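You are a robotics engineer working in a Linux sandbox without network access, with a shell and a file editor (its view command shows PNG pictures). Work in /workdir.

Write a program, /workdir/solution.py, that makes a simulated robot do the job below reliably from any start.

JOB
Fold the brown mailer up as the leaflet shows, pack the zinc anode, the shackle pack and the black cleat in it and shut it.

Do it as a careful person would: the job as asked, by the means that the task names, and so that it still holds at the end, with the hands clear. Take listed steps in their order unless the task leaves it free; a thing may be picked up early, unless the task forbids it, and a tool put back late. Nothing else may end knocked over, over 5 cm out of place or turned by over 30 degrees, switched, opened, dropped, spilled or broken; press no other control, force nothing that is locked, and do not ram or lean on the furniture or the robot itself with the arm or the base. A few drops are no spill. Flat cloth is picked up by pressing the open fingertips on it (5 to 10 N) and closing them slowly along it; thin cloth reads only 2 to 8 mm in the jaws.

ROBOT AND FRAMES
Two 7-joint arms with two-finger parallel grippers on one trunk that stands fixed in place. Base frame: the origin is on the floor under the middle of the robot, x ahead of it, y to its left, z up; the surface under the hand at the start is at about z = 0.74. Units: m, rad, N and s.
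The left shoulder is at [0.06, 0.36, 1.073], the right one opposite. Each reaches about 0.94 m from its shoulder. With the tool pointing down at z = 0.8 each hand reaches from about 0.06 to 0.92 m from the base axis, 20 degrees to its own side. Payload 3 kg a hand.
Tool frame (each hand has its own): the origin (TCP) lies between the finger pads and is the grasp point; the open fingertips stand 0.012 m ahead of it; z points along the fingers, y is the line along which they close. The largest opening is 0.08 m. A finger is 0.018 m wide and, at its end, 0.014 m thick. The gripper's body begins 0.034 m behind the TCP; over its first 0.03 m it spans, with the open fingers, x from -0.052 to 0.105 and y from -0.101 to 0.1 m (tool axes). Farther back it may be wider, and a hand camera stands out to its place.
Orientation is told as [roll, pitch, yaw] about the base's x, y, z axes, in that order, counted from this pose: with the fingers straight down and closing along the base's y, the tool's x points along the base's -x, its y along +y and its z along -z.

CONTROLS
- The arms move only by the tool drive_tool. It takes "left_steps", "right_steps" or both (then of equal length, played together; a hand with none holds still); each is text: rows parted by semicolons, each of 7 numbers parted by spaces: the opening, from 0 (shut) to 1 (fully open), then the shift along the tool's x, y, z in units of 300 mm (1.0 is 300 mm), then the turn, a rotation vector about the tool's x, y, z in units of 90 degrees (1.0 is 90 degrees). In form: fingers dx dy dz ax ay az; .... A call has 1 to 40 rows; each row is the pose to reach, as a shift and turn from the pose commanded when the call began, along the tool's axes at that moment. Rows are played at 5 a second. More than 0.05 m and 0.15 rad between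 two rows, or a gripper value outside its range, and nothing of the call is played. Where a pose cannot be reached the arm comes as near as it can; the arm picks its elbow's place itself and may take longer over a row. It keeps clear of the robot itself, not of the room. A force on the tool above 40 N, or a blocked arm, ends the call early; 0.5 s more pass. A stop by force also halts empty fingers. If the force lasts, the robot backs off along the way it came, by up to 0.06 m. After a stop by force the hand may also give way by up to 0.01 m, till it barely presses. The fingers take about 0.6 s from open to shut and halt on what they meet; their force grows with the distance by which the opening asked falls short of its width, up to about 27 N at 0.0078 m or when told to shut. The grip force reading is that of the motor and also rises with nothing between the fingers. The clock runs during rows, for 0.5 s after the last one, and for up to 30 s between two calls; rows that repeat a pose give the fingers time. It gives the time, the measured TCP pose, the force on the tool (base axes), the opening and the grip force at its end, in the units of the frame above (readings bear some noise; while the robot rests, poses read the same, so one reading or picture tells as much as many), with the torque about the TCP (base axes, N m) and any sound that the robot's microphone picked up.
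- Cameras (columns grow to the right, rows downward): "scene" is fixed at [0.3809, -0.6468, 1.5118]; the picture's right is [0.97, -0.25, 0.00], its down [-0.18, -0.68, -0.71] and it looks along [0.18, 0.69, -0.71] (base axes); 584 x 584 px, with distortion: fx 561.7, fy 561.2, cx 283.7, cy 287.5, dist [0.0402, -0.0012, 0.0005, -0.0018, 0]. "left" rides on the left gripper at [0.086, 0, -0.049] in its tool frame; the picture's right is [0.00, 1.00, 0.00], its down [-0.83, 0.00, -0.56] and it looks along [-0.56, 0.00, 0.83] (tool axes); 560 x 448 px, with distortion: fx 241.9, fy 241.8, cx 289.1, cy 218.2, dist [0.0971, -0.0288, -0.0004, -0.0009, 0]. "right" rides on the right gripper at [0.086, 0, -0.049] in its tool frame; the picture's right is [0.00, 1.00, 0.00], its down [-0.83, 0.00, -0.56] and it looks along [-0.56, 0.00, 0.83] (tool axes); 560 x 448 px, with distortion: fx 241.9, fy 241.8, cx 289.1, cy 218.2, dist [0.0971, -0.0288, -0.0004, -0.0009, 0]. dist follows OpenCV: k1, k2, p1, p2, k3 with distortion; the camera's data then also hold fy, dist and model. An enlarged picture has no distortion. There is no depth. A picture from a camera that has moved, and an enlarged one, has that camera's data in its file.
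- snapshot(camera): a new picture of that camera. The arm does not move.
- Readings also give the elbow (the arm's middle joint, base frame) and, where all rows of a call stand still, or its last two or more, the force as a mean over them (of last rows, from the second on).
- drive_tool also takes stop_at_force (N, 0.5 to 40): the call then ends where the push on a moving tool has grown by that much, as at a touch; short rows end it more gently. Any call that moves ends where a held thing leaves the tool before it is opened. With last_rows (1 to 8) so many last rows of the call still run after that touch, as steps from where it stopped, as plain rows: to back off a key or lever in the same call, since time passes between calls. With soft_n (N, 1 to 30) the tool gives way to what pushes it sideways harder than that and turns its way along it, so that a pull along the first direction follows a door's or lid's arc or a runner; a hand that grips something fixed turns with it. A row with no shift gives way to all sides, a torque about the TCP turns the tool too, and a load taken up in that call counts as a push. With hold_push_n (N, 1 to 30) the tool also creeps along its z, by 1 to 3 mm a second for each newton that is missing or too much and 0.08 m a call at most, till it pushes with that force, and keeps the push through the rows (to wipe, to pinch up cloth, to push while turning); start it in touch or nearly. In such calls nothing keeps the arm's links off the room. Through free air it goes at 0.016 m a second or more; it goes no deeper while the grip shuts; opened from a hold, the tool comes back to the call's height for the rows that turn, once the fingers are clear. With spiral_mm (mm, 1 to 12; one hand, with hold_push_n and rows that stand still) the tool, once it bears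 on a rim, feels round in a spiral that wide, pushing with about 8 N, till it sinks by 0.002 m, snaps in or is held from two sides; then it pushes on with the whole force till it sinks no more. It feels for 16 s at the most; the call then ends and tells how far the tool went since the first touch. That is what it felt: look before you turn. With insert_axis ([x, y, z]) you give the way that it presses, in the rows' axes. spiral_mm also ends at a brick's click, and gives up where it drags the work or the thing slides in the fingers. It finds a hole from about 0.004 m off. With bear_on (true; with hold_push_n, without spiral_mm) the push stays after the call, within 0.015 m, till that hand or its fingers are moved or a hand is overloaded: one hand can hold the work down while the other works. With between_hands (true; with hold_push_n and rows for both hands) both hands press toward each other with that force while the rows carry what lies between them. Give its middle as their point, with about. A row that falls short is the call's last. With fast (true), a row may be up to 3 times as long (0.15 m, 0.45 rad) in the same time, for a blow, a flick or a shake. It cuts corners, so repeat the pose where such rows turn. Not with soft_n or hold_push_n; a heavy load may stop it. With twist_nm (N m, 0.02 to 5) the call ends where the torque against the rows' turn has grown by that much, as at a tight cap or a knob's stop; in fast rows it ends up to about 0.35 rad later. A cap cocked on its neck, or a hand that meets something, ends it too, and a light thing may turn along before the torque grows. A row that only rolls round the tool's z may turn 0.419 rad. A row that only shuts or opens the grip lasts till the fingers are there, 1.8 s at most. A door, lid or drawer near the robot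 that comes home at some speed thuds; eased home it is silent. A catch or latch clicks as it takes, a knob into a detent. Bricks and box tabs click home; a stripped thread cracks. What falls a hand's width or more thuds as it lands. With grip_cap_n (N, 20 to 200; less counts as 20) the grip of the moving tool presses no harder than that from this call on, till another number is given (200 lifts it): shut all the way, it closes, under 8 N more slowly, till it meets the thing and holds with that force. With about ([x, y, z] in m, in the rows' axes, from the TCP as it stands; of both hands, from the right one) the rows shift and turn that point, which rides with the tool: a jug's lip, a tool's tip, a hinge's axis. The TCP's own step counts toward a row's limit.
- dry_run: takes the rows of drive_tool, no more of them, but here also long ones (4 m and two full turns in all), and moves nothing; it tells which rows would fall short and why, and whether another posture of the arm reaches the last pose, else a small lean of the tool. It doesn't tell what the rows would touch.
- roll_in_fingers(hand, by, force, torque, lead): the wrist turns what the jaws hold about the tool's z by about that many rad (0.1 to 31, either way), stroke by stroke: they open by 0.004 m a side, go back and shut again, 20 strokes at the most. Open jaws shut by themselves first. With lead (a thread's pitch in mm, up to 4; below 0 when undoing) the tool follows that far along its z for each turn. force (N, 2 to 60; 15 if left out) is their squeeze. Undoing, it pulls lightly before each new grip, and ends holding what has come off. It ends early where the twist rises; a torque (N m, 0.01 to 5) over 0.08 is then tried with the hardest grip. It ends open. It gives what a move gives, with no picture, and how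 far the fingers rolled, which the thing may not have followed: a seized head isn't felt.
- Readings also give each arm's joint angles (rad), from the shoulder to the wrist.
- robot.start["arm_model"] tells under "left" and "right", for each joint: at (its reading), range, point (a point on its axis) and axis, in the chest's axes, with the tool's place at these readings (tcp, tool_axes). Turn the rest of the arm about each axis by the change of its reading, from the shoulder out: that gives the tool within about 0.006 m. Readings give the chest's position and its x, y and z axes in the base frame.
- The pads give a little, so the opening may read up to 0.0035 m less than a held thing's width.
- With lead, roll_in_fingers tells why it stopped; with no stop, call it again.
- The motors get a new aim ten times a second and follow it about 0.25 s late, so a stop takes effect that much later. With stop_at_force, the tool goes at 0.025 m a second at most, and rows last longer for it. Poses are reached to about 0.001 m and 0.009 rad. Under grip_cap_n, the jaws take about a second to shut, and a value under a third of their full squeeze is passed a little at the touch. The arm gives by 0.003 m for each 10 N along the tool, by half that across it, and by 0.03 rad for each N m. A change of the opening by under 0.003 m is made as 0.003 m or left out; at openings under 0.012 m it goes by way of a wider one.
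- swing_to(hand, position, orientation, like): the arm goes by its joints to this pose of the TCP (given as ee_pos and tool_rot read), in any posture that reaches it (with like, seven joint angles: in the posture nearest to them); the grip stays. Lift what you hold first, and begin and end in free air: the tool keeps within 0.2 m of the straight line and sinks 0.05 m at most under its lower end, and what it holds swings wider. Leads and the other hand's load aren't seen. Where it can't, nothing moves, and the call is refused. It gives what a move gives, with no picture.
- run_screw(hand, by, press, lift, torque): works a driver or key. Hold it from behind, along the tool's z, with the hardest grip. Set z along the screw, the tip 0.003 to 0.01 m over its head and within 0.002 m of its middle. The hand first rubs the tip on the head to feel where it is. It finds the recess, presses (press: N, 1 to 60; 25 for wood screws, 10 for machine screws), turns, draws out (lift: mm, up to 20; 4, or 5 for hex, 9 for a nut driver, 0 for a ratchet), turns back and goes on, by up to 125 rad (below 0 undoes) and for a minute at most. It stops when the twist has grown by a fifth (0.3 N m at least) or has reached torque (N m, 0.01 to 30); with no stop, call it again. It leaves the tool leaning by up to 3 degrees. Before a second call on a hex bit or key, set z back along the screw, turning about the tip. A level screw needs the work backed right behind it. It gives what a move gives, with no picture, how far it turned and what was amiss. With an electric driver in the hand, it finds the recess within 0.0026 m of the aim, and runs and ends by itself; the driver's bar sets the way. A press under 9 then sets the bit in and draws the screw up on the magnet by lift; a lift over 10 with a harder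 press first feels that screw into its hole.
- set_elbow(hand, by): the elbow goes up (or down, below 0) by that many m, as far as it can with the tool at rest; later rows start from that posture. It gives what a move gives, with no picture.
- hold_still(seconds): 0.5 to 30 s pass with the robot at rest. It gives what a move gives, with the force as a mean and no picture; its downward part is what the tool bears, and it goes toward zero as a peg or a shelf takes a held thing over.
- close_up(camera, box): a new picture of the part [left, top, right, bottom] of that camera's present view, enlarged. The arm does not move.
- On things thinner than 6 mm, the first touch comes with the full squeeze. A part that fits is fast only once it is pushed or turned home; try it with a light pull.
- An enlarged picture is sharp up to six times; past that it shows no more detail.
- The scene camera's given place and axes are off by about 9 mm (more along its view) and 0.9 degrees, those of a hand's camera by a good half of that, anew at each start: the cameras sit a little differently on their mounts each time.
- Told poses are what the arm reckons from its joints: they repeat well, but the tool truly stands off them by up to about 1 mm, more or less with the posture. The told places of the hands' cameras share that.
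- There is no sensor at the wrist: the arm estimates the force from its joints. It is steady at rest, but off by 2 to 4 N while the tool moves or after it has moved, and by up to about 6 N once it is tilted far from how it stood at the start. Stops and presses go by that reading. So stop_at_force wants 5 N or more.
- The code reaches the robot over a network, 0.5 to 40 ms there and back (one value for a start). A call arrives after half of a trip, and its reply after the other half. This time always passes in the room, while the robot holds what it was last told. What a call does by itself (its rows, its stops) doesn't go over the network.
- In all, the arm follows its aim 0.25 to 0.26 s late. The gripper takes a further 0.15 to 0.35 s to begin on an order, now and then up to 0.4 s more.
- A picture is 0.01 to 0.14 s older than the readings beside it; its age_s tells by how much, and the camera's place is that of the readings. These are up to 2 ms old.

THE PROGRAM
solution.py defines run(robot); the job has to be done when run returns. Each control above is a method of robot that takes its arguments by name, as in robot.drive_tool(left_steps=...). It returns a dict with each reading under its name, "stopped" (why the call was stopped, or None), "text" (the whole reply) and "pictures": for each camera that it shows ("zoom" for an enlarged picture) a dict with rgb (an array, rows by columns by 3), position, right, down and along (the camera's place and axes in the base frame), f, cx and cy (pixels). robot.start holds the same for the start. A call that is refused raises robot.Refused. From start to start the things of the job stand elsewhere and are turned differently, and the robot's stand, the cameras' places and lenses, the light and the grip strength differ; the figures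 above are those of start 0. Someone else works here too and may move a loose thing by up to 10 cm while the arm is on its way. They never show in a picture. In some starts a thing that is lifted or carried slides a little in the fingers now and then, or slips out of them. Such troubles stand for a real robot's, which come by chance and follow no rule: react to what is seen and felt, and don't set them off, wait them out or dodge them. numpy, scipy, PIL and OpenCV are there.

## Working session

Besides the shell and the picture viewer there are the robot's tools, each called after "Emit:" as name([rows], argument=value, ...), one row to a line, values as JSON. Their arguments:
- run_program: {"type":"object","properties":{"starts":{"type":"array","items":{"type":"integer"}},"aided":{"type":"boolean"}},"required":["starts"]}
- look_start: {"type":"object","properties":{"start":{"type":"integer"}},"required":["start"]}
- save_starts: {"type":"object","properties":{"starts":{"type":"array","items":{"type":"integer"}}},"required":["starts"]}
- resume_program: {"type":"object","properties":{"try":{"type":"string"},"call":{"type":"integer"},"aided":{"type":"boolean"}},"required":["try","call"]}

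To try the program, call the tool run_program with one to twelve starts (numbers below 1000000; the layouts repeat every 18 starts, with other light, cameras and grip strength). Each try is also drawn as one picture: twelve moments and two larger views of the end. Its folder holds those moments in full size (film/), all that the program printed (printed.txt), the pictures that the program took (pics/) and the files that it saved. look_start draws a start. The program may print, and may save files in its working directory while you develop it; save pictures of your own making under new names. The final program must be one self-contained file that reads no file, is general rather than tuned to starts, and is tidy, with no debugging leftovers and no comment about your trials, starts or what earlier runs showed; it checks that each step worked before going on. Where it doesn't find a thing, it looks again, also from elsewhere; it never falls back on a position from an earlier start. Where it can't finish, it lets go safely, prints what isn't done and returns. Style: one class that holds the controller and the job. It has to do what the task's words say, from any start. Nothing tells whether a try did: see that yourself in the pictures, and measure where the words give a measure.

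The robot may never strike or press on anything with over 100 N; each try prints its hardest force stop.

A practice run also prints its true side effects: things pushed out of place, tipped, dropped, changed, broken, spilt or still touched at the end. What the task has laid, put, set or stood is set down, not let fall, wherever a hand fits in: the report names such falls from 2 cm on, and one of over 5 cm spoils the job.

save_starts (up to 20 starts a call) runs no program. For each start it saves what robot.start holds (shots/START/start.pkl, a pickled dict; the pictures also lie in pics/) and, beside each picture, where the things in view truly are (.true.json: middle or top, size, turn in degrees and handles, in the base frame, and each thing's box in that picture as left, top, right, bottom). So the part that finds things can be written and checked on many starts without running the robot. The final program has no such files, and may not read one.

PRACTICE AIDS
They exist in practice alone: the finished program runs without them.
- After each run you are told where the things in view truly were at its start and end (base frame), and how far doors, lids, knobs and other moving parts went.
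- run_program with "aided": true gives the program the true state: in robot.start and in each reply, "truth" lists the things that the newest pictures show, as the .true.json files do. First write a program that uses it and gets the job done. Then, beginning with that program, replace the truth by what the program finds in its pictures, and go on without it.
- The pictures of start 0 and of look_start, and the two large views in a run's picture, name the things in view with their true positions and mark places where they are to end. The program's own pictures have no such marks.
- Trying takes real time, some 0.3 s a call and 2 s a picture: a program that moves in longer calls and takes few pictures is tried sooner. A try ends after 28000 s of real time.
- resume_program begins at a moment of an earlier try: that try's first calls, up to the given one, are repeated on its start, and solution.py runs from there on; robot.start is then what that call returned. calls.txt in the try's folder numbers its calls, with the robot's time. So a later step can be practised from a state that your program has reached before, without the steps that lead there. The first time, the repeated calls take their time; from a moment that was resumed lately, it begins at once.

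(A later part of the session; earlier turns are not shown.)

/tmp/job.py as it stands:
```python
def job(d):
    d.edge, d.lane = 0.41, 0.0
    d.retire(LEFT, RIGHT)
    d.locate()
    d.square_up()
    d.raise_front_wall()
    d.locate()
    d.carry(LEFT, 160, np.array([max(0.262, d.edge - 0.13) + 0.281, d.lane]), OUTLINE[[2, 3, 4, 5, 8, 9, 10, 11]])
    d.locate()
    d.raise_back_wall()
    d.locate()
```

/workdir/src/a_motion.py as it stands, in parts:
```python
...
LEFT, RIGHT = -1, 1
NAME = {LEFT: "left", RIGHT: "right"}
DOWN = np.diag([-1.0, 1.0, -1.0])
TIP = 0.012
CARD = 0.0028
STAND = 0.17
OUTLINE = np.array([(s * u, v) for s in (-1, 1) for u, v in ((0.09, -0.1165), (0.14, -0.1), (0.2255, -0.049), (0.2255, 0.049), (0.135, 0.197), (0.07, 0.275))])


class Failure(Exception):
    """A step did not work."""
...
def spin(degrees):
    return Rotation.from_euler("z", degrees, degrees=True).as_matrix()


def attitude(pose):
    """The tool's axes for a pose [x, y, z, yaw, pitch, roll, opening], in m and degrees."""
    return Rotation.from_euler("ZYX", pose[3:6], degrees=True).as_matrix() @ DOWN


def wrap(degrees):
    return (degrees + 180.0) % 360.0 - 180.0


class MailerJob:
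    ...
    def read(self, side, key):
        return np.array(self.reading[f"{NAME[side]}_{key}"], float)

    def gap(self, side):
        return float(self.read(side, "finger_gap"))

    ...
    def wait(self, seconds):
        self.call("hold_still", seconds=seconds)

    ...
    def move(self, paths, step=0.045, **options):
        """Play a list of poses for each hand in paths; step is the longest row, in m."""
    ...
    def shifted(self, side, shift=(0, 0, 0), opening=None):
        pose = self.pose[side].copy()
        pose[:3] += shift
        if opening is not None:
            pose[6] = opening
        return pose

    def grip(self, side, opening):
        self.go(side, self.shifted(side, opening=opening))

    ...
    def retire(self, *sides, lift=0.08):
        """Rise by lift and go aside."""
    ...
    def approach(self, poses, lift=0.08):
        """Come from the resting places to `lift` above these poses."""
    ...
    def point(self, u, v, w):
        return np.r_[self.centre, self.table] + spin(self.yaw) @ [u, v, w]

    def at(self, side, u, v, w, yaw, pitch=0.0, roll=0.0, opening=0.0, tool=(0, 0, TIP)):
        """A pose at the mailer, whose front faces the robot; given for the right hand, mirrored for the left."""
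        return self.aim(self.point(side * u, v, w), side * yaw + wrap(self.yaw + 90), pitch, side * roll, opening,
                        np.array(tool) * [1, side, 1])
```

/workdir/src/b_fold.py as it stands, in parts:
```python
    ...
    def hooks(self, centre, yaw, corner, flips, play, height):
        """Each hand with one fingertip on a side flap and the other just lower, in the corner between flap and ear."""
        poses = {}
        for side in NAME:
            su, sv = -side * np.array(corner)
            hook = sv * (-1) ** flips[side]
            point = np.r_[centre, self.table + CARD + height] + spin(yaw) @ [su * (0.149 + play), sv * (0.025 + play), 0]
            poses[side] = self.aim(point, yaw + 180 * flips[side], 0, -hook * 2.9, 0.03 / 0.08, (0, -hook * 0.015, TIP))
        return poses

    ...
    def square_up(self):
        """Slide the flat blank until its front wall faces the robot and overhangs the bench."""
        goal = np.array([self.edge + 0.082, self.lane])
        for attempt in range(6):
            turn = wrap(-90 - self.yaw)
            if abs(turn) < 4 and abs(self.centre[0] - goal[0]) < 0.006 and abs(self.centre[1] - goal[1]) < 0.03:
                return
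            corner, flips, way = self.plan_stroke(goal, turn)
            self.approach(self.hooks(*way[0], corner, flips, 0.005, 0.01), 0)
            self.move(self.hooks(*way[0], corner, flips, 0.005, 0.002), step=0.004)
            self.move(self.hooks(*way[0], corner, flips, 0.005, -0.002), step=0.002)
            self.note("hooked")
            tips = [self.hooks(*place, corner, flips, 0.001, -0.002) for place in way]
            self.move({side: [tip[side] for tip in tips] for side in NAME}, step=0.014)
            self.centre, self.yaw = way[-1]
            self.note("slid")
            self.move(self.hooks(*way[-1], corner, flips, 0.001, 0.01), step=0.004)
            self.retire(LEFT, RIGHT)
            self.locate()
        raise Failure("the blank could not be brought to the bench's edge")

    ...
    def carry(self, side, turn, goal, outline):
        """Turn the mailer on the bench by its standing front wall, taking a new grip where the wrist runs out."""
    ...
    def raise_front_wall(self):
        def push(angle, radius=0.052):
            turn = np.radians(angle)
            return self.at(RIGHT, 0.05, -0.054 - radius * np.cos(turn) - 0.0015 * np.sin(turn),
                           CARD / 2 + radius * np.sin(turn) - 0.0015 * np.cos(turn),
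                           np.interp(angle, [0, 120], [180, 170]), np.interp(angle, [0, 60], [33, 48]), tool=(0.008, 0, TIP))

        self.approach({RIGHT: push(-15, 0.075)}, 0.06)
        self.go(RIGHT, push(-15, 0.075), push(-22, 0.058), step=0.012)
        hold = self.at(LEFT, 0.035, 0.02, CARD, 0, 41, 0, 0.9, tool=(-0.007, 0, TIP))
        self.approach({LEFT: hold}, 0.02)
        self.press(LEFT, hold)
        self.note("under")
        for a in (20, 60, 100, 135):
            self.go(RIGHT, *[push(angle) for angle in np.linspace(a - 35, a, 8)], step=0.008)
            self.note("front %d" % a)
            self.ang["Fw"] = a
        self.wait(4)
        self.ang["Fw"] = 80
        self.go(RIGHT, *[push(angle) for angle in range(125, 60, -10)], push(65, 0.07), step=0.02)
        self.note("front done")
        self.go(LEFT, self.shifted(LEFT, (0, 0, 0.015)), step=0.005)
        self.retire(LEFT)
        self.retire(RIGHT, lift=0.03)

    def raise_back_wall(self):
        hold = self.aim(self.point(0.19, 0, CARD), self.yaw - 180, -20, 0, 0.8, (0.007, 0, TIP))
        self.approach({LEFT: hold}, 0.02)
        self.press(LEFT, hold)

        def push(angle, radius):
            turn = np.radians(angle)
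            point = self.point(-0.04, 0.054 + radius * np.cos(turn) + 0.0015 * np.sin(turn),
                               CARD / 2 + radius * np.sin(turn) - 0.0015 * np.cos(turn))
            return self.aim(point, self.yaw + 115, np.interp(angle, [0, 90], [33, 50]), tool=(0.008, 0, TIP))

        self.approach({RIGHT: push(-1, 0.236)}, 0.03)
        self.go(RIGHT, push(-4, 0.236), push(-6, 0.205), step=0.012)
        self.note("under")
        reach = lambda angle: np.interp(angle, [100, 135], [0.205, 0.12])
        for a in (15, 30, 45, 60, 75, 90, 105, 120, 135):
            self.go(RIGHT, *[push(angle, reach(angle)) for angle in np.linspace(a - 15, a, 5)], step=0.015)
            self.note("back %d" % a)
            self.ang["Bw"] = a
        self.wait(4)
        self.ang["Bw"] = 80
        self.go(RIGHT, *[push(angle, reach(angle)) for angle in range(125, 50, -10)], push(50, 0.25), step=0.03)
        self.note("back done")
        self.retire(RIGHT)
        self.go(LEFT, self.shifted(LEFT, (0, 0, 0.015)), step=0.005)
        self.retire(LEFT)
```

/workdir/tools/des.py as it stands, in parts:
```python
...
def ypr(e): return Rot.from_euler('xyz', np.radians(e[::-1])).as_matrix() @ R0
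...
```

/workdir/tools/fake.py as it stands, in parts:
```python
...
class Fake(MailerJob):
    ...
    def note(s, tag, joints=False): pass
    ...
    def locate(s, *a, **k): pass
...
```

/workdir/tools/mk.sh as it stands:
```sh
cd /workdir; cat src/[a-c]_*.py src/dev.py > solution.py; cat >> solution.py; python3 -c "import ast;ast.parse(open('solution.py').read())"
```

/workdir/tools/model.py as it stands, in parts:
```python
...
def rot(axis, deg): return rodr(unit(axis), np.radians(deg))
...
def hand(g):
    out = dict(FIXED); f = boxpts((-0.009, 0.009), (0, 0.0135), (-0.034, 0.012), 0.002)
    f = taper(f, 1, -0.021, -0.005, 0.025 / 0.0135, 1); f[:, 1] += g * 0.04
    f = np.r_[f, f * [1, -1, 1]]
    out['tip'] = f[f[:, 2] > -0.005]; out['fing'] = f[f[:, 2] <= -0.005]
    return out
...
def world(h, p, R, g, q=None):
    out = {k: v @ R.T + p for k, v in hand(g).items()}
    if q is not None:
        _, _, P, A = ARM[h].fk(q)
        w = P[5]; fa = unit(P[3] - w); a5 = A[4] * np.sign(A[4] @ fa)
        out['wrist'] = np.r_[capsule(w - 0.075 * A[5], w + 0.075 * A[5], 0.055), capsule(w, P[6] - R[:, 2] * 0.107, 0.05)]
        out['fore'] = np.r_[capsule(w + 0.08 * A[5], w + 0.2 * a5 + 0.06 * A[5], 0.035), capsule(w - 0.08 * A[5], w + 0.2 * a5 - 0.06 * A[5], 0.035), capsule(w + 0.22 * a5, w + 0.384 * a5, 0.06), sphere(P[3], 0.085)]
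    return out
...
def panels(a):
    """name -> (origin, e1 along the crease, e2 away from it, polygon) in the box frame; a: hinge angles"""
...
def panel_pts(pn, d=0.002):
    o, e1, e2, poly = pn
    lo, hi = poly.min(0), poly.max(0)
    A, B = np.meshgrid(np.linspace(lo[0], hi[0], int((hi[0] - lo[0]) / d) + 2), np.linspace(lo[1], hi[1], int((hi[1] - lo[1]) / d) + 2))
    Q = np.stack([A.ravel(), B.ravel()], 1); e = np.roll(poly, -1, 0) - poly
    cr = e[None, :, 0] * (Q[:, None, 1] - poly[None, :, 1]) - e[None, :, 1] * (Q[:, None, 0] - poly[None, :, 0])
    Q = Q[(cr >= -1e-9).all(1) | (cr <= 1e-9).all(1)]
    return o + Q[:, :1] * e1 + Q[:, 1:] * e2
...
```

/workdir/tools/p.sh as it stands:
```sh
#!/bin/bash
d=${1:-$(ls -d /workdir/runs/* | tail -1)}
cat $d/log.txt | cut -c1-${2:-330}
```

Emit:
resume_program(try="031_start16", call=17, aided=true)

```text
start 16: the program ran to its end; ended at 55 s after 11 calls; force stops 1, the hardest at 40 N; side effects: parcel right side is still touched; parcel right roll is still touched; parcel left roll is still touched; picture: runs/033_start16/film.png
truly, at the start (base frame, m): brown mailer middle [0.592, -0.08, 0.741], turned 120.0 degrees; zinc anode middle [0.696, 0.234, 0.748], turned -20.0 degrees; brown mailer inside top [0.589, -0.082, 0.743], turned 120.0 degrees; shackle pack middle [0.526, -0.354, 0.748], turned -173.0 degrees; black cleat middle [0.597, 0.279, 0.748], turned 119.0 degrees; brown mailer right front ear middle [0.608, 0.061, 0.741], turned to -0.0 degrees (shut 90.0, open 0.0); red pouring cup middle [0.755, 0.398, 0.77], turned -90.0 degrees; brown mailer right inner wall middle [0.496, 0.089, 0.741], turned to 0.0 degrees (shut 90.0, open 0.0); brown mailer right wall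 top middle [0.513, 0.059, 0.741], turned to 0.0 degrees (shut 90.0, open 0.0); brown mailer left outer wall middle [0.654, -0.188, 0.741], turned to -0.0 degrees (shut 90.0, open 0.0); brown mailer left wall top middle [0.671, -0.219, 0.741], turned to 0.0 degrees (shut 90.0, open 0.0); brown mailer left back ear middle [0.576, -0.22, 0.741], turned to 0.0 degrees (shut 90.0, open 0.0); wing nut middle [0.615, 0.43, 0.751], turned -90.0 degrees; brown mailer left inner wall middle [0.688, -0.248, 0.741], turned to 0.0 degrees (shut 90.0, open 0.0); wing nut middle [0.675, 0.43, 0.751], turned -75.0 degrees; brown mailer right outer wall middle [0.53, 0.029, 0.741], turned to -0.0 degrees (shut 90.0, open 0.0)
truly, at the end (base frame, m): brown mailer middle [0.477, 0.008, 0.742], turned -92.0 degrees; zinc anode middle [0.696, 0.239, 0.748], turned -21.0 degrees; brown mailer inside top [0.481, 0.007, 0.743], turned -92.0 degrees; shackle pack middle [0.526, -0.354, 0.748], turned -173.0 degrees; black cleat middle [0.594, 0.282, 0.748], turned 112.0 degrees; brown mailer right wall top middle [0.472, -0.152, 0.742], turned to 0.1 degrees (shut 90.0, open 0.0); brown mailer left wall top middle [0.482, 0.167, 0.742], turned to 0.2 degrees (shut 90.0, open 0.0); brown mailer left outer wall middle [0.481, 0.133, 0.742], turned to -0.0 degrees (shut 90.0, open 0.0); brown mailer right outer wall middle [0.473, -0.117, 0.742], turned to -0.0 degrees (shut 90.0, open 0.0); brown mailer left front ear middle [0.397, 0.124, 0.742], turned to 0.5 degrees (shut 90.0, open 0.0); brown mailer right back ear middle [0.557, -0.109, 0.742], turned to 0.3 degrees (shut 90.0, open 0.0); brown mailer right inner wall middle [0.471, -0.186, 0.742], turned to 0.1 degrees (shut 90.0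, open 0.0); brown mailer left inner wall middle [0.483, 0.202, 0.742], turned to 0.1 degrees (shut 90.0, open 0.0); brown mailer left back ear middle [0.565, 0.119, 0.742], turned to 0.7 degrees (shut 90.0, open 0.0); brown mailer right front ear middle [0.389, -0.103, 0.741], turned to -0.0 degrees (shut 90.0, open 0.0); brown mailer right lid wing middle [0.643, -0.103, 0.742], turned to 0.7 degrees (shut 90.0, open 0.0)
truly, parts that move: brown mailer right front ear turns from 90 (shut) to 0 (open) degrees: -0 at the start, -0 to -0 on the way, -0 at the end; brown mailer right inner wall turns from 90 (shut) to 0 (open) degrees: 0 at the start, -0.1 to 0.2 on the way, 0.1 at the end; brown mailer right wall top turns from 90 (shut) to 0 (open) degrees: 0 at the start, -0.5 to 0.2 on the way, 0.1 at the end; brown mailer left outer wall turns from 90 (shut) to 0 (open) degrees: -0 at the start, -0 to 0.7 on the way, -0 at the end; brown mailer left wall top turns from 90 (shut) to 0 (open) degrees: 0 at the start, 0 to 0.5 on the way, 0.2 at the end; brown mailer left back ear turns from 90 (shut) to 0 (open) degrees: 0 at the start, 0 to 0.9 on the way, 0.7 at the end; brown mailer left inner wall turns from 90 (shut) to 0 (open) degrees: 0 at the start, 0 to 0.1 on the way, 0.1 at the end; brown mailer right outer wall turns from 90 (shut) to 0 (open) degrees: -0 at the start, -4.4 to 0.7 on the way, -0 at the end
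```

```bash
cd /workdir && bash tools/p.sh
```

```text
#2 located t45  |  | l(-0 1 1) r(-1 -0 0)
#7 hooked t54  | d(0 0 1) 0 t0 | l(-2 1 5) r(-3 0 8)
#8 !! stopped in row 5 (left hand): the force on the tool passed its limit at 40 N (the readings are from after the stop); the commanded pose is now the mea  
FAILED stopped in row 5 (left hand): the force on the tool passed its limit at 40 N (the readings are from after the stop); the commanded pose is now the measured one
#11 end t55  | d(9 24 1) -1 t0 | l(0 0 1) r(-0 -1 0) [ 0.5  0.4 -0.   2.6 -0.2  0.1 -0.9] [ 0.3  0.5  0.1  2.3 -0.1  0.4 -1.1]
```

```bash
cd /workdir && python3 - <<'E'
s=open('/workdir/src/b_fold.py').read()
s=s.replace("-hook * 2.9","-hook * 2.1")
a=s.index("            self.move(self.hooks(*way[0], corner, flips, 0.005, 0.002)"); b=s.index("            self.retire(LEFT, RIGHT)\n            self.locate()\n        raise")
s=s[:a]+'''            tips = [self.hooks(*way[0], corner, flips, 0.005, height) for height in (0.002, -0.002)]
            try:
                self.move({side: [tip[side] for tip in tips] for side in NAME}, step=0.002)
                tips = [self.hooks(*place, corner, flips, 0.001, -0.002) for place in way]
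                self.move({side: [tip[side] for tip in tips] for side in NAME}, step=0.014)
                self.centre, self.yaw = way[-1]
            except Bump:
                pass
            self.move({side: self.shifted(side, (0, 0, 0.012)) for side in NAME}, step=0.004)
'''+s[b:]
s=s.replace("for attempt in range(6):\n            turn","for attempt in range(8):\n            turn")
open('/workdir/src/b_fold.py','w').write(s)
E
bash tools/mk.sh < /tmp/job.py
```

```text
(no output)
```

Emit:
run_program(starts=[16], aided=true)

```text
start 16: the program ran to its end; ended at 167 s after 73 calls; force stops 0; side effects: none; picture: runs/034_start16/film.png
truly, at the start (base frame, m): brown mailer middle [0.592, -0.08, 0.741], turned 120.0 degrees; zinc anode middle [0.696, 0.234, 0.748], turned -20.0 degrees; brown mailer inside top [0.589, -0.082, 0.743], turned 120.0 degrees; shackle pack middle [0.526, -0.354, 0.748], turned -173.0 degrees; black cleat middle [0.597, 0.279, 0.748], turned 119.0 degrees; brown mailer right front ear middle [0.608, 0.061, 0.741], turned to -0.0 degrees (shut 90.0, open 0.0); red pouring cup middle [0.755, 0.398, 0.77], turned -90.0 degrees; brown mailer right inner wall middle [0.496, 0.089, 0.741], turned to 0.0 degrees (shut 90.0, open 0.0); brown mailer right wall top middle [0.513, 0.059, 0.741], turned to 0.0 degrees (shut 90.0, open 0.0); brown mailer left outer wall middle [0.654, -0.188, 0.741], turned to -0.0 degrees (shut 90.0, open 0.0); brown mailer left wall top middle [0.671, -0.219, 0.741], turned to 0.0 degrees (shut 90.0, open 0.0); brown mailer left back ear middle [0.576, -0.22, 0.741], turned to 0.0 degrees (shut 90.0, open 0.0); wing nut middle [0.615, 0.43, 0.751], turned -90.0 degrees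; brown mailer left inner wall middle [0.688, -0.248, 0.741], turned to 0.0 degrees (shut 90.0, open 0.0); wing nut middle [0.675, 0.43, 0.751], turned -75.0 degrees; brown mailer right outer wall middle [0.53, 0.029, 0.741], turned to -0.0 degrees (shut 90.0, open 0.0)
truly, at the end (base frame, m): brown mailer middle [0.578, -0.002, 0.741], turned 73.0 degrees; zinc anode middle [0.696, 0.237, 0.748], turned -20.0 degrees; brown mailer inside top [0.574, -0.001, 0.743], turned 73.0 degrees; shackle pack middle [0.526, -0.354, 0.748], turned -173.0 degrees; black cleat middle [0.597, 0.279, 0.748], turned 119.0 degrees; brown mailer left lid wing middle [0.456, -0.075, 0.85], turned to 0.3 degrees (shut 90.0, open 0.0); brown mailer tuck flap middle [0.461, 0.033, 0.925], turned to 1.3 degrees (shut 90.0, open 0.0); green fin core middle [0.524, 0.459, 0.749], turned -90.0 degrees; brown mailer left inner wall middle [0.521, -0.188, 0.742], turned to 0.0 degrees (shut 90.0, open 0.0); wing nut middle [0.615, 0.43, 0.751], turned -90.0 degrees; brown mailer left wall top middle [0.531, -0.155, 0.742], turned to 0.2 degrees (shut 90.0, open 0.0); brown mailer left back ear middle [0.482, -0.092, 0.77], turned to 0.3 degrees (shut 90.0, open 0.0); brown mailer lid middle [0.487, 0.025, 0.849], turned to 1.2 degrees (shut 90.0, open 0.0); brown mailer left front ear middle [0.603, -0.129, 0.771], turned to 0.2 degrees (shut 90.0, open 0.0); brown mailer left outer wall middle [0.541, -0.122, 0.742], turned to 0.2 degrees (shut 90.0, open 0.0); brown mailer right inner wall middle [0.634, 0.183, 0.742], turned to 0.2 degrees (shut 90.0, open 0.0)
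truly, parts that move: brown mailer right front ear turns from 90 (shut) to 0 (open) degrees: -0 at the start, -0 to -0 on the way, 0 at the end; brown mailer right inner wall turns from 90 (shut) to 0 (open) degrees: 0 at the start, 0 to 2.1 on the way, 0.2 at the end; brown mailer right wall top turns from 90 (shut) to 0 (open) degrees: 0 at the start, -0.3 to 1.6 on the way, -0.2 at the end; brown mailer left outer wall turns from 90 (shut) to 0 (open) degrees: -0 at the start, -0 to 0.4 on the way, 0.2 at the end; brown mailer left wall top turns from 90 (shut) to 0 (open) degrees: 0 at the start, 0 to 0.5 on the way, 0.2 at the end; brown mailer left back ear turns from 90 (shut) to 0 (open) degrees: 0 at the start, 0 to 0.4 on the way, 0.3 at the end; brown mailer left inner wall turns from 90 (shut) to 0 (open) degrees: 0 at the start, 0 to 0 on the way, 0 at the end; brown mailer right outer wall turns from 90 (shut) to 0 (open) degrees: -0 at the start, -2 to 0.3 on the way, 0 at the end
```

```bash
cd /workdir && bash tools/p.sh
```

```text
#2 located t3  |  | l(0 0 1) r(-1 -0 1)
#10 located t24  | d(-0 -0 1) -0 t0 | l(-2 -0 1) r(-2 1 -1)
#18 located t46  | d(1 -2 1) -1 t0 | l(-1 1 1) r(-2 1 -0)
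#25 under t63  | d(0 0 0) 0 t0 | l(-6 5 18) r(-1 -1 -1)
#26 front 20 t65 Bw=2 Fw=20 | d(-0 2 2) 0 t2 | l(-4 3 19) r(-4 -1 -6)
#27 front 60 t67 Fw=55 | d(-0 2 2) 0 t1 | l(-3 3 18) r(-6 -1 -6)
#28 front 100 t70 Fw=97 | d(-0 2 1) 0 t0 | l(-2 2 16) r(-7 -3 -3)
#29 front 135 t72 Fw=132 | d(-0 3 0) 0 t0 | l(-1 2 16) r(-6 -2 2)
#31 front done t78 Fw=76 | d(-0 3 0) 0 t0 | l(-1 2 16) r(-2 0 -2)
#35 located t86  | d(-0 2 1) 0 t0 | l(0 1 1) r(-2 1 -1)
#42 carried t105 Fw=76 | d(-0 1 1) 0 t0 | l(-1 1 -1) r(-1 -0 -0)
#49 carried t120 Fw=76 | d(0 -0 0) 0 t0 | l(0 1 1) r(-1 -1 -1)
#51 located t123  | d(0 -0 0) 0 t0 | l(-1 0 2) r(-2 0 -0)
#58 under t136 Fw=75 | d(4 -13 1) 3 t0 | l(2 2 11) r(-9 -2 -1)
#59 back 15 t138 Bw=9 Fw=75 lid=8 tuck=2 | d(4 -14 7) 3 t2 | l(2 2 10) r(-2 1 -2)
#60 back 30 t139 Bw=16 Fw=75 lid=13 Riw=2 Rwt=2 tuck=4 | d(4 -17 9) 4 t3 | l(0 0 11) r(-3 1 -3)
#61 back 45 t141 Bw=31 Fw=75 lid=12 Riw=2 Row=-2 Rwt=2 tuck=4 | d(4 -17 7) 4 t2 | l(0 -0 11) r(-4 0 -3)
#62 back 60 t143 Bw=46 Fw=75 lid=12 Row=-2 tuck=4 | d(4 -17 3) 4 t0 | l(0 -0 11) r(-4 1 -2)
#63 back 75 t144 Bw=62 Fw=75 lid=12 tuck=4 | d(4 -17 1) 4 t0 | l(0 0 12) r(-4 1 -2)
#64 back 90 t146 Bw=78 lid=10 tuck=4 | d(4 -17 1) 4 t0 | l(0 -1 11) r(-3 -0 -2)
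#65 back 105 t148 Bw=95 lid=8 tuck=3 | d(4 -17 1) 4 t0 | l(-0 -0 12) r(-3 1 -0)
#66 back 120 t149 Bw=111 lid=7 | d(4 -17 0) 4 t0 | l(-0 -0 11) r(-3 1 1)
#67 back 135 t151 Bw=128 Fw=75 lid=5 | d(4 -17 0) 4 t0 | l(0 -0 11) r(-4 -1 2)
#69 back done t160 Bw=69 Fw=75 | d(4 -17 1) 4 t0 | l(0 -0 11) r(-2 -0 -1)
#73 located t167  | d(4 -17 0) 4 t0 | l(0 0 1) r(-2 -1 -2)
```

```bash
cd /workdir && python3 - <<'E'
s=open('/workdir/src/b_fold.py').read()
s=s.replace("self.go(RIGHT, push(-4, 0.236), push(-6, 0.205), step=0.012)","self.go(RIGHT, push(-7, 0.236), push(-9, 0.208), step=0.012)")
s=s.replace("reach = lambda angle: np.interp(angle, [100, 135], [0.205, 0.12])","reach = lambda angle: np.interp(angle, [100, 135], [0.208, 0.12])")
s=s.replace("for a in (15, 30, 45, 60, 75, 90, 105, 120, 135):\n            self.go(RIGHT, *[push(angle, reach(angle)) for angle in np.linspace(a - 15, a, 5)], step=0.015)",
 "for a in (22, 52, 82, 112, 142):\n            self.go(RIGHT, *[push(angle, reach(angle)) for angle in np.linspace(a - 30, a, 9)], step=0.015)")
s=s.replace("for a in (20, 60, 100, 135):\n            self.go(RIGHT, *[push(angle) for angle in np.linspace(a - 35, a, 8)]","for a in (20, 60, 100, 140):\n            self.go(RIGHT, *[push(angle) for angle in np.linspace(a - 40, a, 9)]")
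s+='''
    # Ears and sides: one hand holds the front wall while the other works

    def wall_hold(self, side, opening=0.0, back=0.0):
        return self.at(side, 0.058, -0.054, 0.044, 90, -35, 0, opening, (0, 0, TIP + back))

    def hold_wall(self, side):
        self.approach({side: self.wall_hold(side, 0.55, 0.04)}, 0.03)
        self.go(side, self.wall_hold(side, 0.55, 0.04), self.wall_hold(side, 0.55), step=0.015)
        self.grip(side, 0)
        if self.gap(side) < 0.0003:
            raise Failure("the front wall was missed")

    def let_go_wall(self, side):
        self.grip(side, 0.55)
        self.go(side, self.wall_hold(side, 0.55, 0.04), step=0.015)
        self.retire(side)

    def ear_push(self, side, end, angle, gap=0.0):
        """Shut fingers against the outside of the front (end -1) or back (end 1) ear at this angle."""
        turn = np.radians(angle)
        along, outward = np.array([np.cos(turn), -end * np.sin(turn)]), np.array([np.sin(turn), end * np.cos(turn)])
        yaw, pitch = (0, 0) if end < 0 else (np.interp(angle, [10, 120], [90, 25]), np.interp(angle, [20, 120], [-30, -18]))
        reach = np.abs(outward @ spin(yaw + 90)[:2, :2]) @ [0.008, 0.012] + CARD / 2 + gap
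        u, v = [0.09, end * (0.054 if end < 0 else 0.058)] + 0.036 * along + reach * outward
        return self.at(side, u, v, 0.034, yaw, pitch)

    def fold_ears(self, side, top=138):
        for end, name in ((-1, "Fe"), (1, "Be")):
            start = self.ear_push(side, end, 0, 0.012)
            if end < 0:
                self.approach({side: start}, 0.05)
                self.go(side, start, step=0.02)
            else:
                outside = start + [0, -side * 0.05, 0, 0, 0, 0, 0]
                self.go(side, outside + [-0.08, 0, 0.06, 0, 0, 0, 0], outside + [0, 0, 0.02, 0, 0, 0, 0], start, step=0.025)
            for a in (top / 3, top * 2 / 3, top):
                self.go(side, *[self.ear_push(side, end, angle) for angle in np.linspace(a - top / 3, a, 8)], step=0.008)
                self.note("ear %d" % a)
            self.wait(4)
            self.go(side, *[self.ear_push(side, end, angle) for angle in (120, 105, 90)], self.ear_push(side, end, 85, 0.012), step=0.015)
            self.ang["LR"[side > 0] + name] = 80
            self.go(side, self.shifted(side, (0, -side * 0.02, 0.05)))
            self.note("ear done")
        self.retire(side)
'''
open('/workdir/src/b_fold.py','w').write(s)
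E
cat > /tmp/t4.py <<'E'
import sys; sys.path.insert(0,'/workdir/tools')
from fake import *
for side in (LEFT,RIGHT):
  for turn in (-160,200):
    print('== carry',side,turn)
    d=Fake(0.375,0.02); d.centre=np.array([0.543,0.02]); d.yaw=70; d.ang=dict(Fw=78,Bw=78); d.robot.quiet=True
    d.retire(LEFT,RIGHT); d.robot.quiet=False
    go=d.go
    def g(side,*p,**k):
        if len(p)<5: return go(side,*p,**k)
        yaw1=d.yaw; d.ang['Fw']=90
        for q in p[2::3]+p[-1:]:
            d.yaw=yaw1-(p[-1][3]-q[3]); d.centre=q[:2]+spin(d.yaw)[:2,1]*0.054
            d.robot.quiet=True; go(side,q); d.robot.quiet=False; go(side,q)
        d.ang['Fw']=78
    d.go=g
    d.carry(side,turn,np.array([0.5,0.02]),OUTLINE[[2,3,8,9]]); 
E
python3 /tmp/t4.py
```

```text
== carry -1 -160
#4 carry (4 rows): l.wrist-tuck 3@3
#5 carry>grip (1 rows): l.wrist-tuck 3@0
#13 carry (1 rows): l.wrist-tuck 2@0
#15 carry (1 rows): l.wrist-tuck 2@0
== carry -1 200
#4 carry (4 rows): l.wrist-tuck 3@3
#5 carry>grip (1 rows): l.wrist-tuck 3@0
#7 carry (1 rows): l.wrist-tuck -0@0
#9 carry (1 rows): l.wrist-tuck 3@0
== carry 1 -160
== carry 1 200
#9 carry (1 rows): r.wrist-tuck -0@0
#11 carry (1 rows): r.wrist-tuck 2@0
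#19 carry (1 rows): r.wrist-tuck 1@0
#21 carry (1 rows): r.wrist-tuck 1@0
```

```bash
cd /workdir && cat >> tools/fake.py <<'E'
def sweep(d, side, steps, lim=0.008, tag=''):
    """steps: (label, pose, angles); lists the least clearance of each pair over the steps"""
    r = d.robot; worst = {}
    for label, pose, ang in steps:
        r.quiet = True; d.go(side, pose); r.quiet = False; d.ang.update(ang)
        W = {h: world(h, *r.cmd[h], r.q[h]) for h in H}; h = NAME[side]
        c = np.r_[d.centre, 0.74]; M = spin(d.yaw) @ getattr(d, 'tilt', np.eye(3))
        found = {}
        m = np.minimum(r.q[h] - ARM[h].rng[:, 0], ARM[h].rng[:, 1] - r.q[h])
        if m.min() < 0.15: found['j%d' % (m.argmin() + 1)] = m.min()
        if np.linalg.norm(ARM[h].fk(r.q[h])[0] - r.cmd[h][0]) > 0.001: found['IK'] = 0
        for n, p in panels(d.ang).items():
            t = cKDTree(panel_pts(p) @ M.T + c + getattr(d, 'up', 0))
            for k, P in W[h].items():
                dd = t.query(P, distance_upper_bound=lim + T)[0].min() - T / 2
                if dd < lim: found[k + '-' + n] = dd
        o = W[NAME[-side]]; t = cKDTree(np.concatenate(list(o.values()))); on = [k for k, P in o.items() for _ in P]
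        for k, P in W[h].items():
            dd, ix = t.query(P, distance_upper_bound=0.03)
            if dd.min() < 0.02: found['ARMS %s/%s' % (k, on[ix[dd.argmin()]])] = dd.min()
            if P[:, 2].min() < 0.74 + lim: found[k + '-table'] = P[:, 2].min() - 0.74
        for k, v in found.items():
            if k not in worst or v < worst[k][0]: worst[k] = v, label
    print(tag, ', '.join('%s %.0f@%s' % (k, 1e3 * v, l) for k, (v, l) in worst.items()))
E
cat > /tmp/t5.py <<'E'
import sys; sys.path.insert(0,'/workdir/tools')
from fake import *
for side,lane,cx in ((RIGHT,-0.03,0.5),(RIGHT,0.12,0.5),(LEFT,0.12,0.54)):
    print('==',side,lane)
    d=Fake(0.375,lane); d.centre=np.array([cx,lane]); d.yaw=-90; d.ang=dict(Fw=90,Bw=80); d.robot.quiet=True; S='LR'[side>0]
    d.retire(LEFT,RIGHT); d.robot.quiet=False; d.robot.lim=0.006
    d.hold_wall(-side); sweep(d,-side,[(0,d.wall_hold(-side),{})],tag='hold')
    d.approach({side:d.ear_push(side,-1,0,0.012)},0.05)
    sweep(d,side,[(a,d.ear_push(side,-1,a),{S+'Fe':a}) for a in range(0,151,15)],tag='front'); d.ang[S+'Fe']=80
    d.robot.quiet=True; d.go(side,d.ear_push(side,-1,85,0.012)); d.robot.quiet=False
    d.go(side, d.shifted(side, (0, -side * 0.02, 0.05)))
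    start = d.ear_push(side, 1, 0, 0.012); outside = start + [0, -side * 0.05, 0, 0, 0, 0, 0]
    d.go(side, outside + [-0.08, 0, 0.06, 0, 0, 0, 0], outside + [0, 0, 0.02, 0, 0, 0, 0], start, step=0.025)
    sweep(d,side,[(a,d.ear_push(side,1,a),{S+'Be':a}) for a in range(0,151,15)],tag='back'); d.ang[S+'Be']=80
    d.robot.quiet=True; d.go(side,d.ear_push(side,1,85,0.012)); d.robot.quiet=False
    d.go(side, d.shifted(side, (0, -side * 0.02, 0.05))); d.retire(side); d.let_go_wall(-side)
E
python3 /tmp/t5.py
```

```text
== 1 -0.03
hold tip-Fw -1@0, fing-Fw -1@0, fing-LFe 6@0
front tip-RFe -1@90, fing-RFe -1@90, ARMS body/block 10@150
#22  (22 rows): r.block-Rlidwg -1@20, r.body-Rlidwg 3@21
back tip-RBe -1@30, fing-RBe 0@60, body-Rlidwg 3@0, block-Rlidwg -1@0, body-Fw 5@75, body-RFe 8@75, fing-RFe 7@105, tip-RFe 7@105, cam-Fw 3@150, cam-RFe 5@150, block-lid 4@150
== 1 0.12
hold tip-Fw -1@0, fing-Fw -1@0, fing-LFe 6@0
front tip-RFe -1@90, fing-RFe -1@90, ARMS body/block 10@150
#22  (22 rows): r.block-Rlidwg -1@20, r.body-Rlidwg 3@21
back tip-RBe -1@30, fing-RBe 0@60, body-Rlidwg 3@0, block-Rlidwg -1@0, body-Fw 5@75, body-RFe 8@75, fing-RFe 7@105, tip-RFe 7@105, cam-Fw 3@150, cam-RFe 5@150, block-lid 4@150
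== -1 0.12
hold tip-Fw -1@0, fing-Fw -1@0, fing-RFe 6@0
front tip-LFe -1@90, fing-LFe -1@90, ARMS body/block 10@150
#22  (22 rows): l.block-Llidwg -1@20, l.body-Llidwg 3@21
back tip-LBe -1@30, fing-LBe 0@60, body-Llidwg 3@0, block-Llidwg -1@0, body-Fw 5@75, body-LFe 8@75, fing-LFe 7@105, tip-LFe 7@105, ARMS wrist/wrist 6@135, ARMS fore/wrist 9@150, cam-Fw 3@150, cam-LFe 5@150, block-lid 4@150
```

```bash
cd /workdir && cat > /tmp/o1.py <<'E'
import sys; sys.path.insert(0,'/workdir/tools')
from des import *
from scipy.optimize import differential_evolution
np.set_printoptions(precision=3,suppress=True,linewidth=200)
M=rot([0,0,1],-90)
def ev(a,yaw,pitch,roll,z,g,r=0.036,verbose=False):
    pn=PN[a]; o,e1,e2,_=pn['RBe']; o,e1,e2=M@o,M@e1,M@e2; n=np.cross(e1,e2); 
    t=np.radians(a); out=M@np.array([np.sin(t),np.cos(t),0]); n*=np.sign(n@out)
    R=ypr(np.array([yaw,pitch,roll])); Hh=HS[g]
    ysign=np.sign(R[:,1]@(M@[0.3,1,0]))
    off=np.array([0,ysign*(g*0.04+0.007) if g else 0,0.012])
    p=o+e2*r+e1*z-R@off
    F=np.r_[Hh['tip'],Hh['fing']]
    mine=F[F[:,1]*ysign>=0] if g else F
    Q=mine@R.T+p; m=(Q-o)@e1<0.056
    p=p+n*(T/2-((Q[m]-o)@n).min())
    best=(1,'')
    for k,P in Hh.items():
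        P=P[::2] if k not in('tip','block','cam') else P
        if k=='l6': P=P[::3]
        Q=P@R.T+p
        d,ix=TR[a][0].query(Q,distance_upper_bound=0.03)
        ok=np.isfinite(d)
        if ok.any():
            nm=TR[a][1][ix[ok]]; dd=d[ok]-T/2
            if k in('tip','fing'): dd=np.where((nm=='RBe')&((P[ok][:,1]*ysign>=0)|(g==0)),1,dd)
            dd=dd+np.where(np.isin(nm,['lid','Rlidwg','tuck']),0.002,0)
            best=min(best,(dd.min(),k+'-'+nm[dd.argmin()]))
        best=min(best,(Q[:,2].min()-0.003,k+'-table'))
    return best
PN={a:panels(dict(Fw=90,Bw=80,RFe=80,RBe=a)) for a in (0,30,60,90,120,145)}
TR={}
for a,pn in PN.items():
    pts=[(n,panel_pts(p,0.003)@M.T) for n,p in pn.items() if n[0]!='L']
    TR[a]=cKDTree(np.concatenate([p for n,p in pts])),np.array([n for n,p in pts for _ in p])
HS={g:hand(g) for g in (0,0.5,1)}
for g in (0,1):
  for a in PN:
    res=differential_evolution(lambda x:-min(ev(a,*x,g)[0],0.015)+2e-5*(abs(x[1])+2*abs(x[2])),[(-30,110),(-45,10),(-20,20),(0.025,0.04)],maxiter=12,popsize=10,seed=1,polish=False)
    print(g,a,res.x,ev(a,*res.x,g),flush=True)
E
time python3 /tmp/o1.py
```

```text
0 0 [ 84.751 -32.771  10.079   0.031] (np.float64(0.009474983919899361), 'body-Rlidwg')
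0 30 [ 14.053 -28.312  18.365   0.025] (np.float64(0.011968934347038612), 'block-Rlidwg')
0 60 [ 64.014 -28.551  -0.824   0.035] (np.float64(0.015005544386050854), 'block-Rlidwg')
0 90 [ -0.265 -18.912   0.075   0.031] (np.float64(0.017486549737567494), 'cam-Fw')
0 120 [  1.293 -16.004  -0.513   0.037] (np.float64(0.015390798478809255), 'tip-RFe')
0 145 [  4.218 -29.124  -8.127   0.027] (np.float64(0.014956412775728218), 'cam-Fw')
1 0 [ 80.981 -38.902  14.207   0.039] (np.float64(0.015160227807668344), 'cam-table')
1 30 [ 38.859 -25.89    2.973   0.04 ] (np.float64(0.015589957198939321), 'body-Rlidwg')
1 60 [ 23.146 -14.706   0.488   0.033] (np.float64(0.01678849991695648), 'block-lid')
1 90 [-16.83   -6.708   0.427   0.035] (np.float64(0.016422937073815744), 'body-lid')
1 120 [16.016 -7.748 -0.358  0.036] (np.float64(0.015739706587870703), 'block-lid')
1 145 [-17.537 -16.633   0.459   0.038] (np.float64(0.016542802690033602), 'cam-Fw')
real	1m29.543s
user	1m29.392s
sys	0m0.256s
```

```bash
cd /workdir && sed -i '/^for g in (0,1):/,$d' /tmp/o1.py && cat >> /tmp/o1.py <<'E'
for Y,P,Ro,Zz,rr in (([10,10,0],[-28,-22,-22],[25,0,0],[0.036,0.036,0.036],[0.04,0.036]),([0,0,0],[-30,-22,-22],[28,0,0],[0.036,0.036,0.036],[0.04,0.036]),([0,0,0],[-25,-25,-25],[30,0,0],[0.038,0.034,0.034],[0.042,0.036]),([30,0,0],[-30,-22,-25],[22,0,0],[0.036,0.034,0.034],[0.042,0.036]),([20,0,0],[-35,-22,-25],[22,0,0],[0.036,0.034,0.034],[0.042,0.036])):
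    K=[0,90,145]
    print(Y,P,Ro,' | '.join('%d %.0f %s'%(a,1e3*e[0],e[1]) for a in PN for e in [ev(a,*[np.interp(a,K,x) for x in (Y,P,Ro,Zz)],0,np.interp(a,[0,90],rr))]))
E
python3 /tmp/o1.py
```

```text
[10, 10, 0] [-28, -22, -22] [25, 0, 0] 0 2 body-Rlidwg | 30 5 block-Rlidwg | 60 6 block-Rlidwg | 90 20 block-Rlidwg | 120 15 tip-RFe | 145 12 cam-Fw
[0, 0, 0] [-30, -22, -22] [28, 0, 0] 0 1 body-Rlidwg | 30 8 block-Rlidwg | 60 8 block-Rlidwg | 90 17 cam-Fw | 120 14 tip-RFe | 145 12 cam-Fw
[0, 0, 0] [-25, -25, -25] [30, 0, 0] 0 1 body-Rlidwg | 30 10 block-Rlidwg | 60 9 block-Rlidwg | 90 19 cam-Fw | 120 12 tip-RFe | 145 12 cam-Fw
[30, 0, 0] [-30, -22, -25] [22, 0, 0] 0 2 body-Rlidwg | 30 4 block-Rlidwg | 60 7 block-Rlidwg | 90 17 cam-Fw | 120 13 tip-RFe | 145 12 cam-Fw
[20, 0, 0] [-35, -22, -25] [22, 0, 0] 0 2 body-Rlidwg | 30 6 block-Rlidwg | 60 9 block-Rlidwg | 90 17 cam-Fw | 120 13 tip-RFe | 145 12 cam-Fw
```

```bash
cd /workdir && python3 - <<'E'
s=open('/workdir/src/a_motion.py').read()
s=s.replace("STAND = 0.17\n",'''STAND = 0.17
FINGER = np.array([(x * (0.0075 if z == TIP else 0.009), y, z) for z in np.r_[TIP, np.arange(0.010, -0.034, -0.002)] for x in (-1, 1)
                   for y in (0, np.interp(z, [-0.021, -0.005, 0.010, TIP], [0.025, 0.0135, 0.0135, 0.012]))])
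''')
s=s.replace('''def wrap(degrees):''','''def swung(pose, point, axis, degrees):
    """The pose after a turn about an axis through a point."""
    turn = Rotation.from_rotvec(np.multiply(axis, degrees), degrees=True).as_matrix()
    angles = Rotation.from_matrix(turn @ attitude(pose) @ DOWN).as_euler("ZYX", degrees=True)
    return np.r_[point + turn @ (pose[:3] - point), pose[3] + wrap(angles[0] - pose[3]), angles[1:], pose[6]]


def wrap(degrees):''')
s+='''
    def direction(self, side, u, v, w):
        return spin(self.yaw) @ [side * u, v, w]

    @staticmethod
    def against(pose, point, normal, upward, gap=0.0, fingers=(-1, 1)):
        """Shift a pose along a panel's normal till the fingers touch the panel, whose edge runs through point."""
        corners = np.concatenate([(FINGER + [0, pose[6] * 0.04, 0]) * [1, sign, 1] for sign in fingers])
        corners = corners @ attitude(pose).T + pose[:3] - point
        height = corners @ upward
        depth = (corners @ normal)[height <= max(0.0, height.min())].min()
        return pose + np.r_[normal * (CARD / 2 + gap - depth), 0, 0, 0, 0]
'''
open('/workdir/src/a_motion.py','w').write(s)
s=open('/workdir/src/b_fold.py').read()
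a=s.index('    def ear_push')
s=s[:a]+'''    def ear_push(self, side, end, angle, gap=0.0):
        """Shut fingers against the outside of the front (end -1) or back (end 1) ear at this angle."""
        turn = np.radians(angle)
        along, outward = np.array([np.cos(turn), -end * np.sin(turn), 0]), np.array([np.sin(turn), end * np.cos(turn), 0])
        hinge = np.array([0.09, -0.054 if end < 0 else 0.059, 0.035])
        lean = (0, 0) if end < 0 else (-25, np.interp(angle, [0, 90], [30, 0]))
        u, v, w = hinge + np.interp(angle, [0, 90], [0.04, 0.036]) * along
        return self.against(self.at(side, u, v, w, 0, *lean), self.point(side * u, v, 0.052),
                            self.direction(side, *outward), np.array([0, 0, 1.0]), gap)

    def fold_ears(self, side, top=138):
        for end, name in ((-1, "Fe"), (1, "Be")):
            start = self.ear_push(side, end, 0, 0.008)
            if end < 0:
                self.approach({side: start}, 0.05)
                self.go(side, start, step=0.02)
            else:
                outside = start + np.r_[self.direction(side, 0.13, 0, 0), 0, 0, 0, 0]
                self.go(side, outside + np.r_[self.direction(side, 0, -0.07, 0.05), 0, 0, 0, 0], outside, step=0.03)
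                self.go(side, start, step=0.02)
                self.note("behind")
            for a in (top / 3, top * 2 / 3, top):
                self.go(side, *[self.ear_push(side, end, angle) for angle in np.linspace(a - top / 3, a, 8)], step=0.008)
                self.note("ear %d" % a)
            self.wait(4)
            self.go(side, *[self.ear_push(side, end, angle) for angle in (120, 105, 90)], self.ear_push(side, end, 85, 0.012), step=0.015)
            self.ang["LR"[side > 0] + name] = 80
            self.go(side, self.shifted(side, self.direction(side, 0.02, -0.01, 0.05)))
            self.note("ear done")
        self.retire(side)

    def flap_push(self, side, angle, radius, yaw=90, pitch=-25):
        turn = np.radians(angle)
        u, w = 0.0935 + radius * np.cos(turn), CARD / 2 + radius * np.sin(turn)
        pose = self.at(side, u, np.interp(yaw, [0, 90], [0, -0.033]), w, yaw, pitch, tool=(-0.0075 * yaw / 90, 0, TIP))
        if angle < 70:
            return pose
        along = self.direction(side, np.cos(turn), 0, np.sin(turn))
        return self.against(pose, self.point(side * 0.0935, 0, 0) + 0.131 * along, self.direction(side, np.sin(turn), 0, -np.cos(turn)), along)

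    def roll_push(self, side, angle, outer):
        """One finger against the inner wall, folded over by this angle; the other one at u = outer."""
        turn = np.radians(angle)
        along, normal = np.array([-np.sin(turn), 0, np.cos(turn)]), np.array([np.cos(turn), 0, np.sin(turn)])
        hinge = np.array([0.0935 - 0.007 * np.sin(turn / 2), 0, 0.0639 + 0.007 * np.cos(turn / 2)])
        u, _, w = hinge + 0.042 * along + CARD / 2 * normal
        pad = u + np.interp(angle, [75, 105], [0.0125, 0])
        opening = max(outer - pad, 0)
        return self.at(side, pad + opening / 2, 0, w, 0, 0, 0, opening / 0.08)

    def fold_side(self, side):
        other = -side
        hold, crease = self.pose[other], self.point(0, 0.054, 0)
        self.go(other, *[swung(hold, crease, self.direction(1, -1, 0, 0), angle) for angle in (6, 12, 18, 24)], step=0.01)
        self.note("tilted")
        self.approach({side: self.flap_push(side, 2, 0.155)}, 0.05)
        self.go(side, self.flap_push(side, 3, 0.155), self.flap_push(side, 3.5, 0.12), step=0.012)
        self.note("under")
        self.go(side, *[self.flap_push(side, angle, 0.12) for angle in range(8, 41, 4)], step=0.01)
        self.note("flap 40")
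        self.go(other, *[swung(hold, crease, self.direction(1, -1, 0, 0), angle) for angle in (18, 12, 6, 0)], step=0.01)
        self.note("level")
        self.go(side, *[self.flap_push(side, angle, np.interp(angle, [45, 90], [0.12, 0.106])) for angle in range(45, 91, 5)], step=0.012)
        self.note("flap 90")
        self.go(side, *[self.flap_push(side, 90, 0.106, 90 * share, -25 * share ** 2) for share in np.linspace(1, 0, 13)])
        self.note("turned")
        for a in range(30, 181, 30):
            self.go(side, *[self.roll_push(side, angle, np.interp(angle, [105, 130], [0.108, 0.097])) for angle in np.linspace(a - 30, a, 9)[a > 30:] if angle < 172], step=0.006)
            self.note("roll %d" % a)
        self.go(side, self.at(side, 0.09, 0, 0.0225, 0))
        self.wait(1)
        self.note("pinched %.4f" % self.gap(side))
        self.grip(side, 0.4)
        self.note("opened")
        self.retire(side)
'''
open('/workdir/src/b_fold.py','w').write(s)
E
cat > /tmp/t5.py <<'E'
import sys; sys.path.insert(0,'/workdir/tools')
from fake import *
for side,lane,cx in ((RIGHT,-0.03,0.5),(RIGHT,0.1,0.5),(LEFT,0.1,0.54)):
    print('==',side,lane)
    d=Fake(0.375,lane); d.centre=np.array([cx,lane]); d.yaw=-90; d.ang=dict(Fw=90,Bw=80); d.robot.quiet=True; S='LR'[side>0]
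    d.retire(LEFT,RIGHT); d.robot.quiet=False; d.robot.lim=0.006
    d.hold_wall(-side)
    d.approach({side:d.ear_push(side,-1,0,0.012)},0.05)
    sweep(d,side,[(a,d.ear_push(side,-1,a),{S+'Fe':a}) for a in range(0,151,15)],tag='front'); d.ang[S+'Fe']=80
    d.robot.quiet=True; d.go(side,d.ear_push(side,-1,85,0.012)); d.robot.quiet=False
    d.go(side, d.shifted(side, d.direction(side, 0.02, -0.01, 0.05)))
    start = d.ear_push(side, 1, 0, 0.008); outside = start + np.r_[d.direction(side, 0.13, 0, 0), 0, 0, 0, 0]
    d.go(side, outside + np.r_[d.direction(side, 0, -0.07, 0.05), 0, 0, 0, 0], outside, step=0.03); d.go(side,start,step=0.01)
    sweep(d,side,[(a,d.ear_push(side,1,a),{S+'Be':a}) for a in range(0,151,15)],tag='back'); d.ang[S+'Be']=80
    d.robot.quiet=True; d.go(side,d.ear_push(side,1,85,0.012)); d.robot.quiet=False
    d.go(side, d.shifted(side, d.direction(side, 0.02, -0.01, 0.05))); d.retire(side)
    hold=d.pose[-side]; d.solid=False
    d.go(-side,swung(hold,d.point(0,0.054,0),d.direction(1,-1,0,0),24))
    d.approach({side: d.flap_push(side, 2, 0.155)}, 0.05)
    d.go(side, d.flap_push(side, 3, 0.155), d.flap_push(side, 3.5, 0.12), d.flap_push(side, 40, 0.12)); d.go(-side,hold); d.solid=True
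    sweep(d,side,[(a,d.flap_push(side,a,np.interp(a,[45,90],[0.12,0.106])),{S+'ow':a}) for a in range(45,91,15)],tag='flap')
    sweep(d,side,[(s,d.flap_push(side,90,0.106,90*s,-25*s*s),{}) for s in (0.8,0.6,0.4,0.2,0)],tag='turn')
    sweep(d,side,[(a,d.roll_push(side,a,np.interp(a,[105,130],[0.108,0.097])),{S+'wt':a/2,S+'iw':a/2}) for a in range(0,181,15)],tag='roll')
    d.grip(side,0.4); d.retire(side); d.let_go_wall(-side)
E
python3 /tmp/t5.py
```

```text
== 1 -0.03
front tip-RFe 0@105, fing-RFe -1@90, ARMS body/block 11@150
#22  (13 rows): r.body-Rlidwg -1@10, r.body-lid 4@12
back tip-RBe -1@15, fing-RBe -1@30, body-Rlidwg -0@0, j6 94@45, block-Rlidwg 2@45, ARMS wrist/wrist 1@135, ARMS fore/wrist 1@135, fing-RFe 8@120, ARMS body/block 10@150
#36 retire (8 rows): r.j6 23@2, r.IK -119@7
flap tip-Riw -1@45, fing-Riw 2@60, body-Rlidwg 7@90
turn tip-Riw -0@0.8, fing-Riw -1@0
roll tip-Riw -1@0, fing-Riw -1@0, tip-RFe -1@165, tip-RBe -1@165, tip-Row 2@165, fing-Row 2@150, tip-Rwt 7@120, fing-Rwt 0@180, fing-RFe -0@165, fing-RBe 1@180, body-Row 3@180, body-Rwt 3@180, body-Riw 3@180
#64 grip (1 rows): r.body-Row 3@0, r.body-Rwt 3@0, r.body-Riw 3@0
== 1 0.1
front tip-RFe 0@105, fing-RFe -1@90, ARMS body/block 11@150
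#22  (13 rows): r.body-Rlidwg -1@10, r.body-lid 4@12
back tip-RBe -1@15, fing-RBe -1@30, body-Rlidwg -0@0, block-Rlidwg 2@45, fing-RFe 8@120, ARMS body/block 10@150
flap tip-Riw -1@45, fing-Riw 2@60, body-Rlidwg 7@90
turn tip-Riw -0@0.8, fing-Riw -1@0
roll tip-Riw -1@0, fing-Riw -1@0, tip-RFe -1@165, tip-RBe -1@165, tip-Row 2@165, fing-Row 2@150, tip-Rwt 7@120, fing-Rwt 0@180, fing-RFe -0@165, fing-RBe 1@180, body-Row 3@180, body-Rwt 3@180, body-Riw 3@180
#64 grip (1 rows): r.body-Row 3@0, r.body-Rwt 3@0, r.body-Riw 3@0
== -1 0.1
front tip-LFe 0@105, fing-LFe -1@90, ARMS body/block 11@150
#22  (13 rows): l.body-Llidwg -1@10, l.body-lid 4@12
back tip-LBe -1@15, fing-LBe -1@30, body-Llidwg -0@0, block-Llidwg 2@45, j6 96@60, ARMS wrist/wrist 2@150, ARMS fore/wrist 2@120, ARMS wrist/fore 3@105, fing-LFe 8@120, ARMS body/block 10@150, ARMS fore/fore 1@135
flap tip-Liw -1@45, fing-Liw 2@60, body-Llidwg 7@90
turn tip-Liw -0@0.8, fing-Liw -1@0
roll tip-Liw -1@0, fing-Liw -1@0, ARMS wrist/wrist 4@120, ARMS fore/wrist 18@120, tip-LFe -1@165, tip-LBe -1@165, tip-Low 2@165, fing-Low 2@150, tip-Lwt 7@120, fing-Lwt 0@180, fing-LFe -0@165, fing-LBe 1@180, body-Low 3@180, body-Lwt 3@180, body-Liw 3@180
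#64 grip (1 rows): l.body-Low 3@0, l.body-Lwt 3@0, l.body-Liw 3@0
#65 retire (9 rows): ARMS l.wrist/r.wrist 14@0
```

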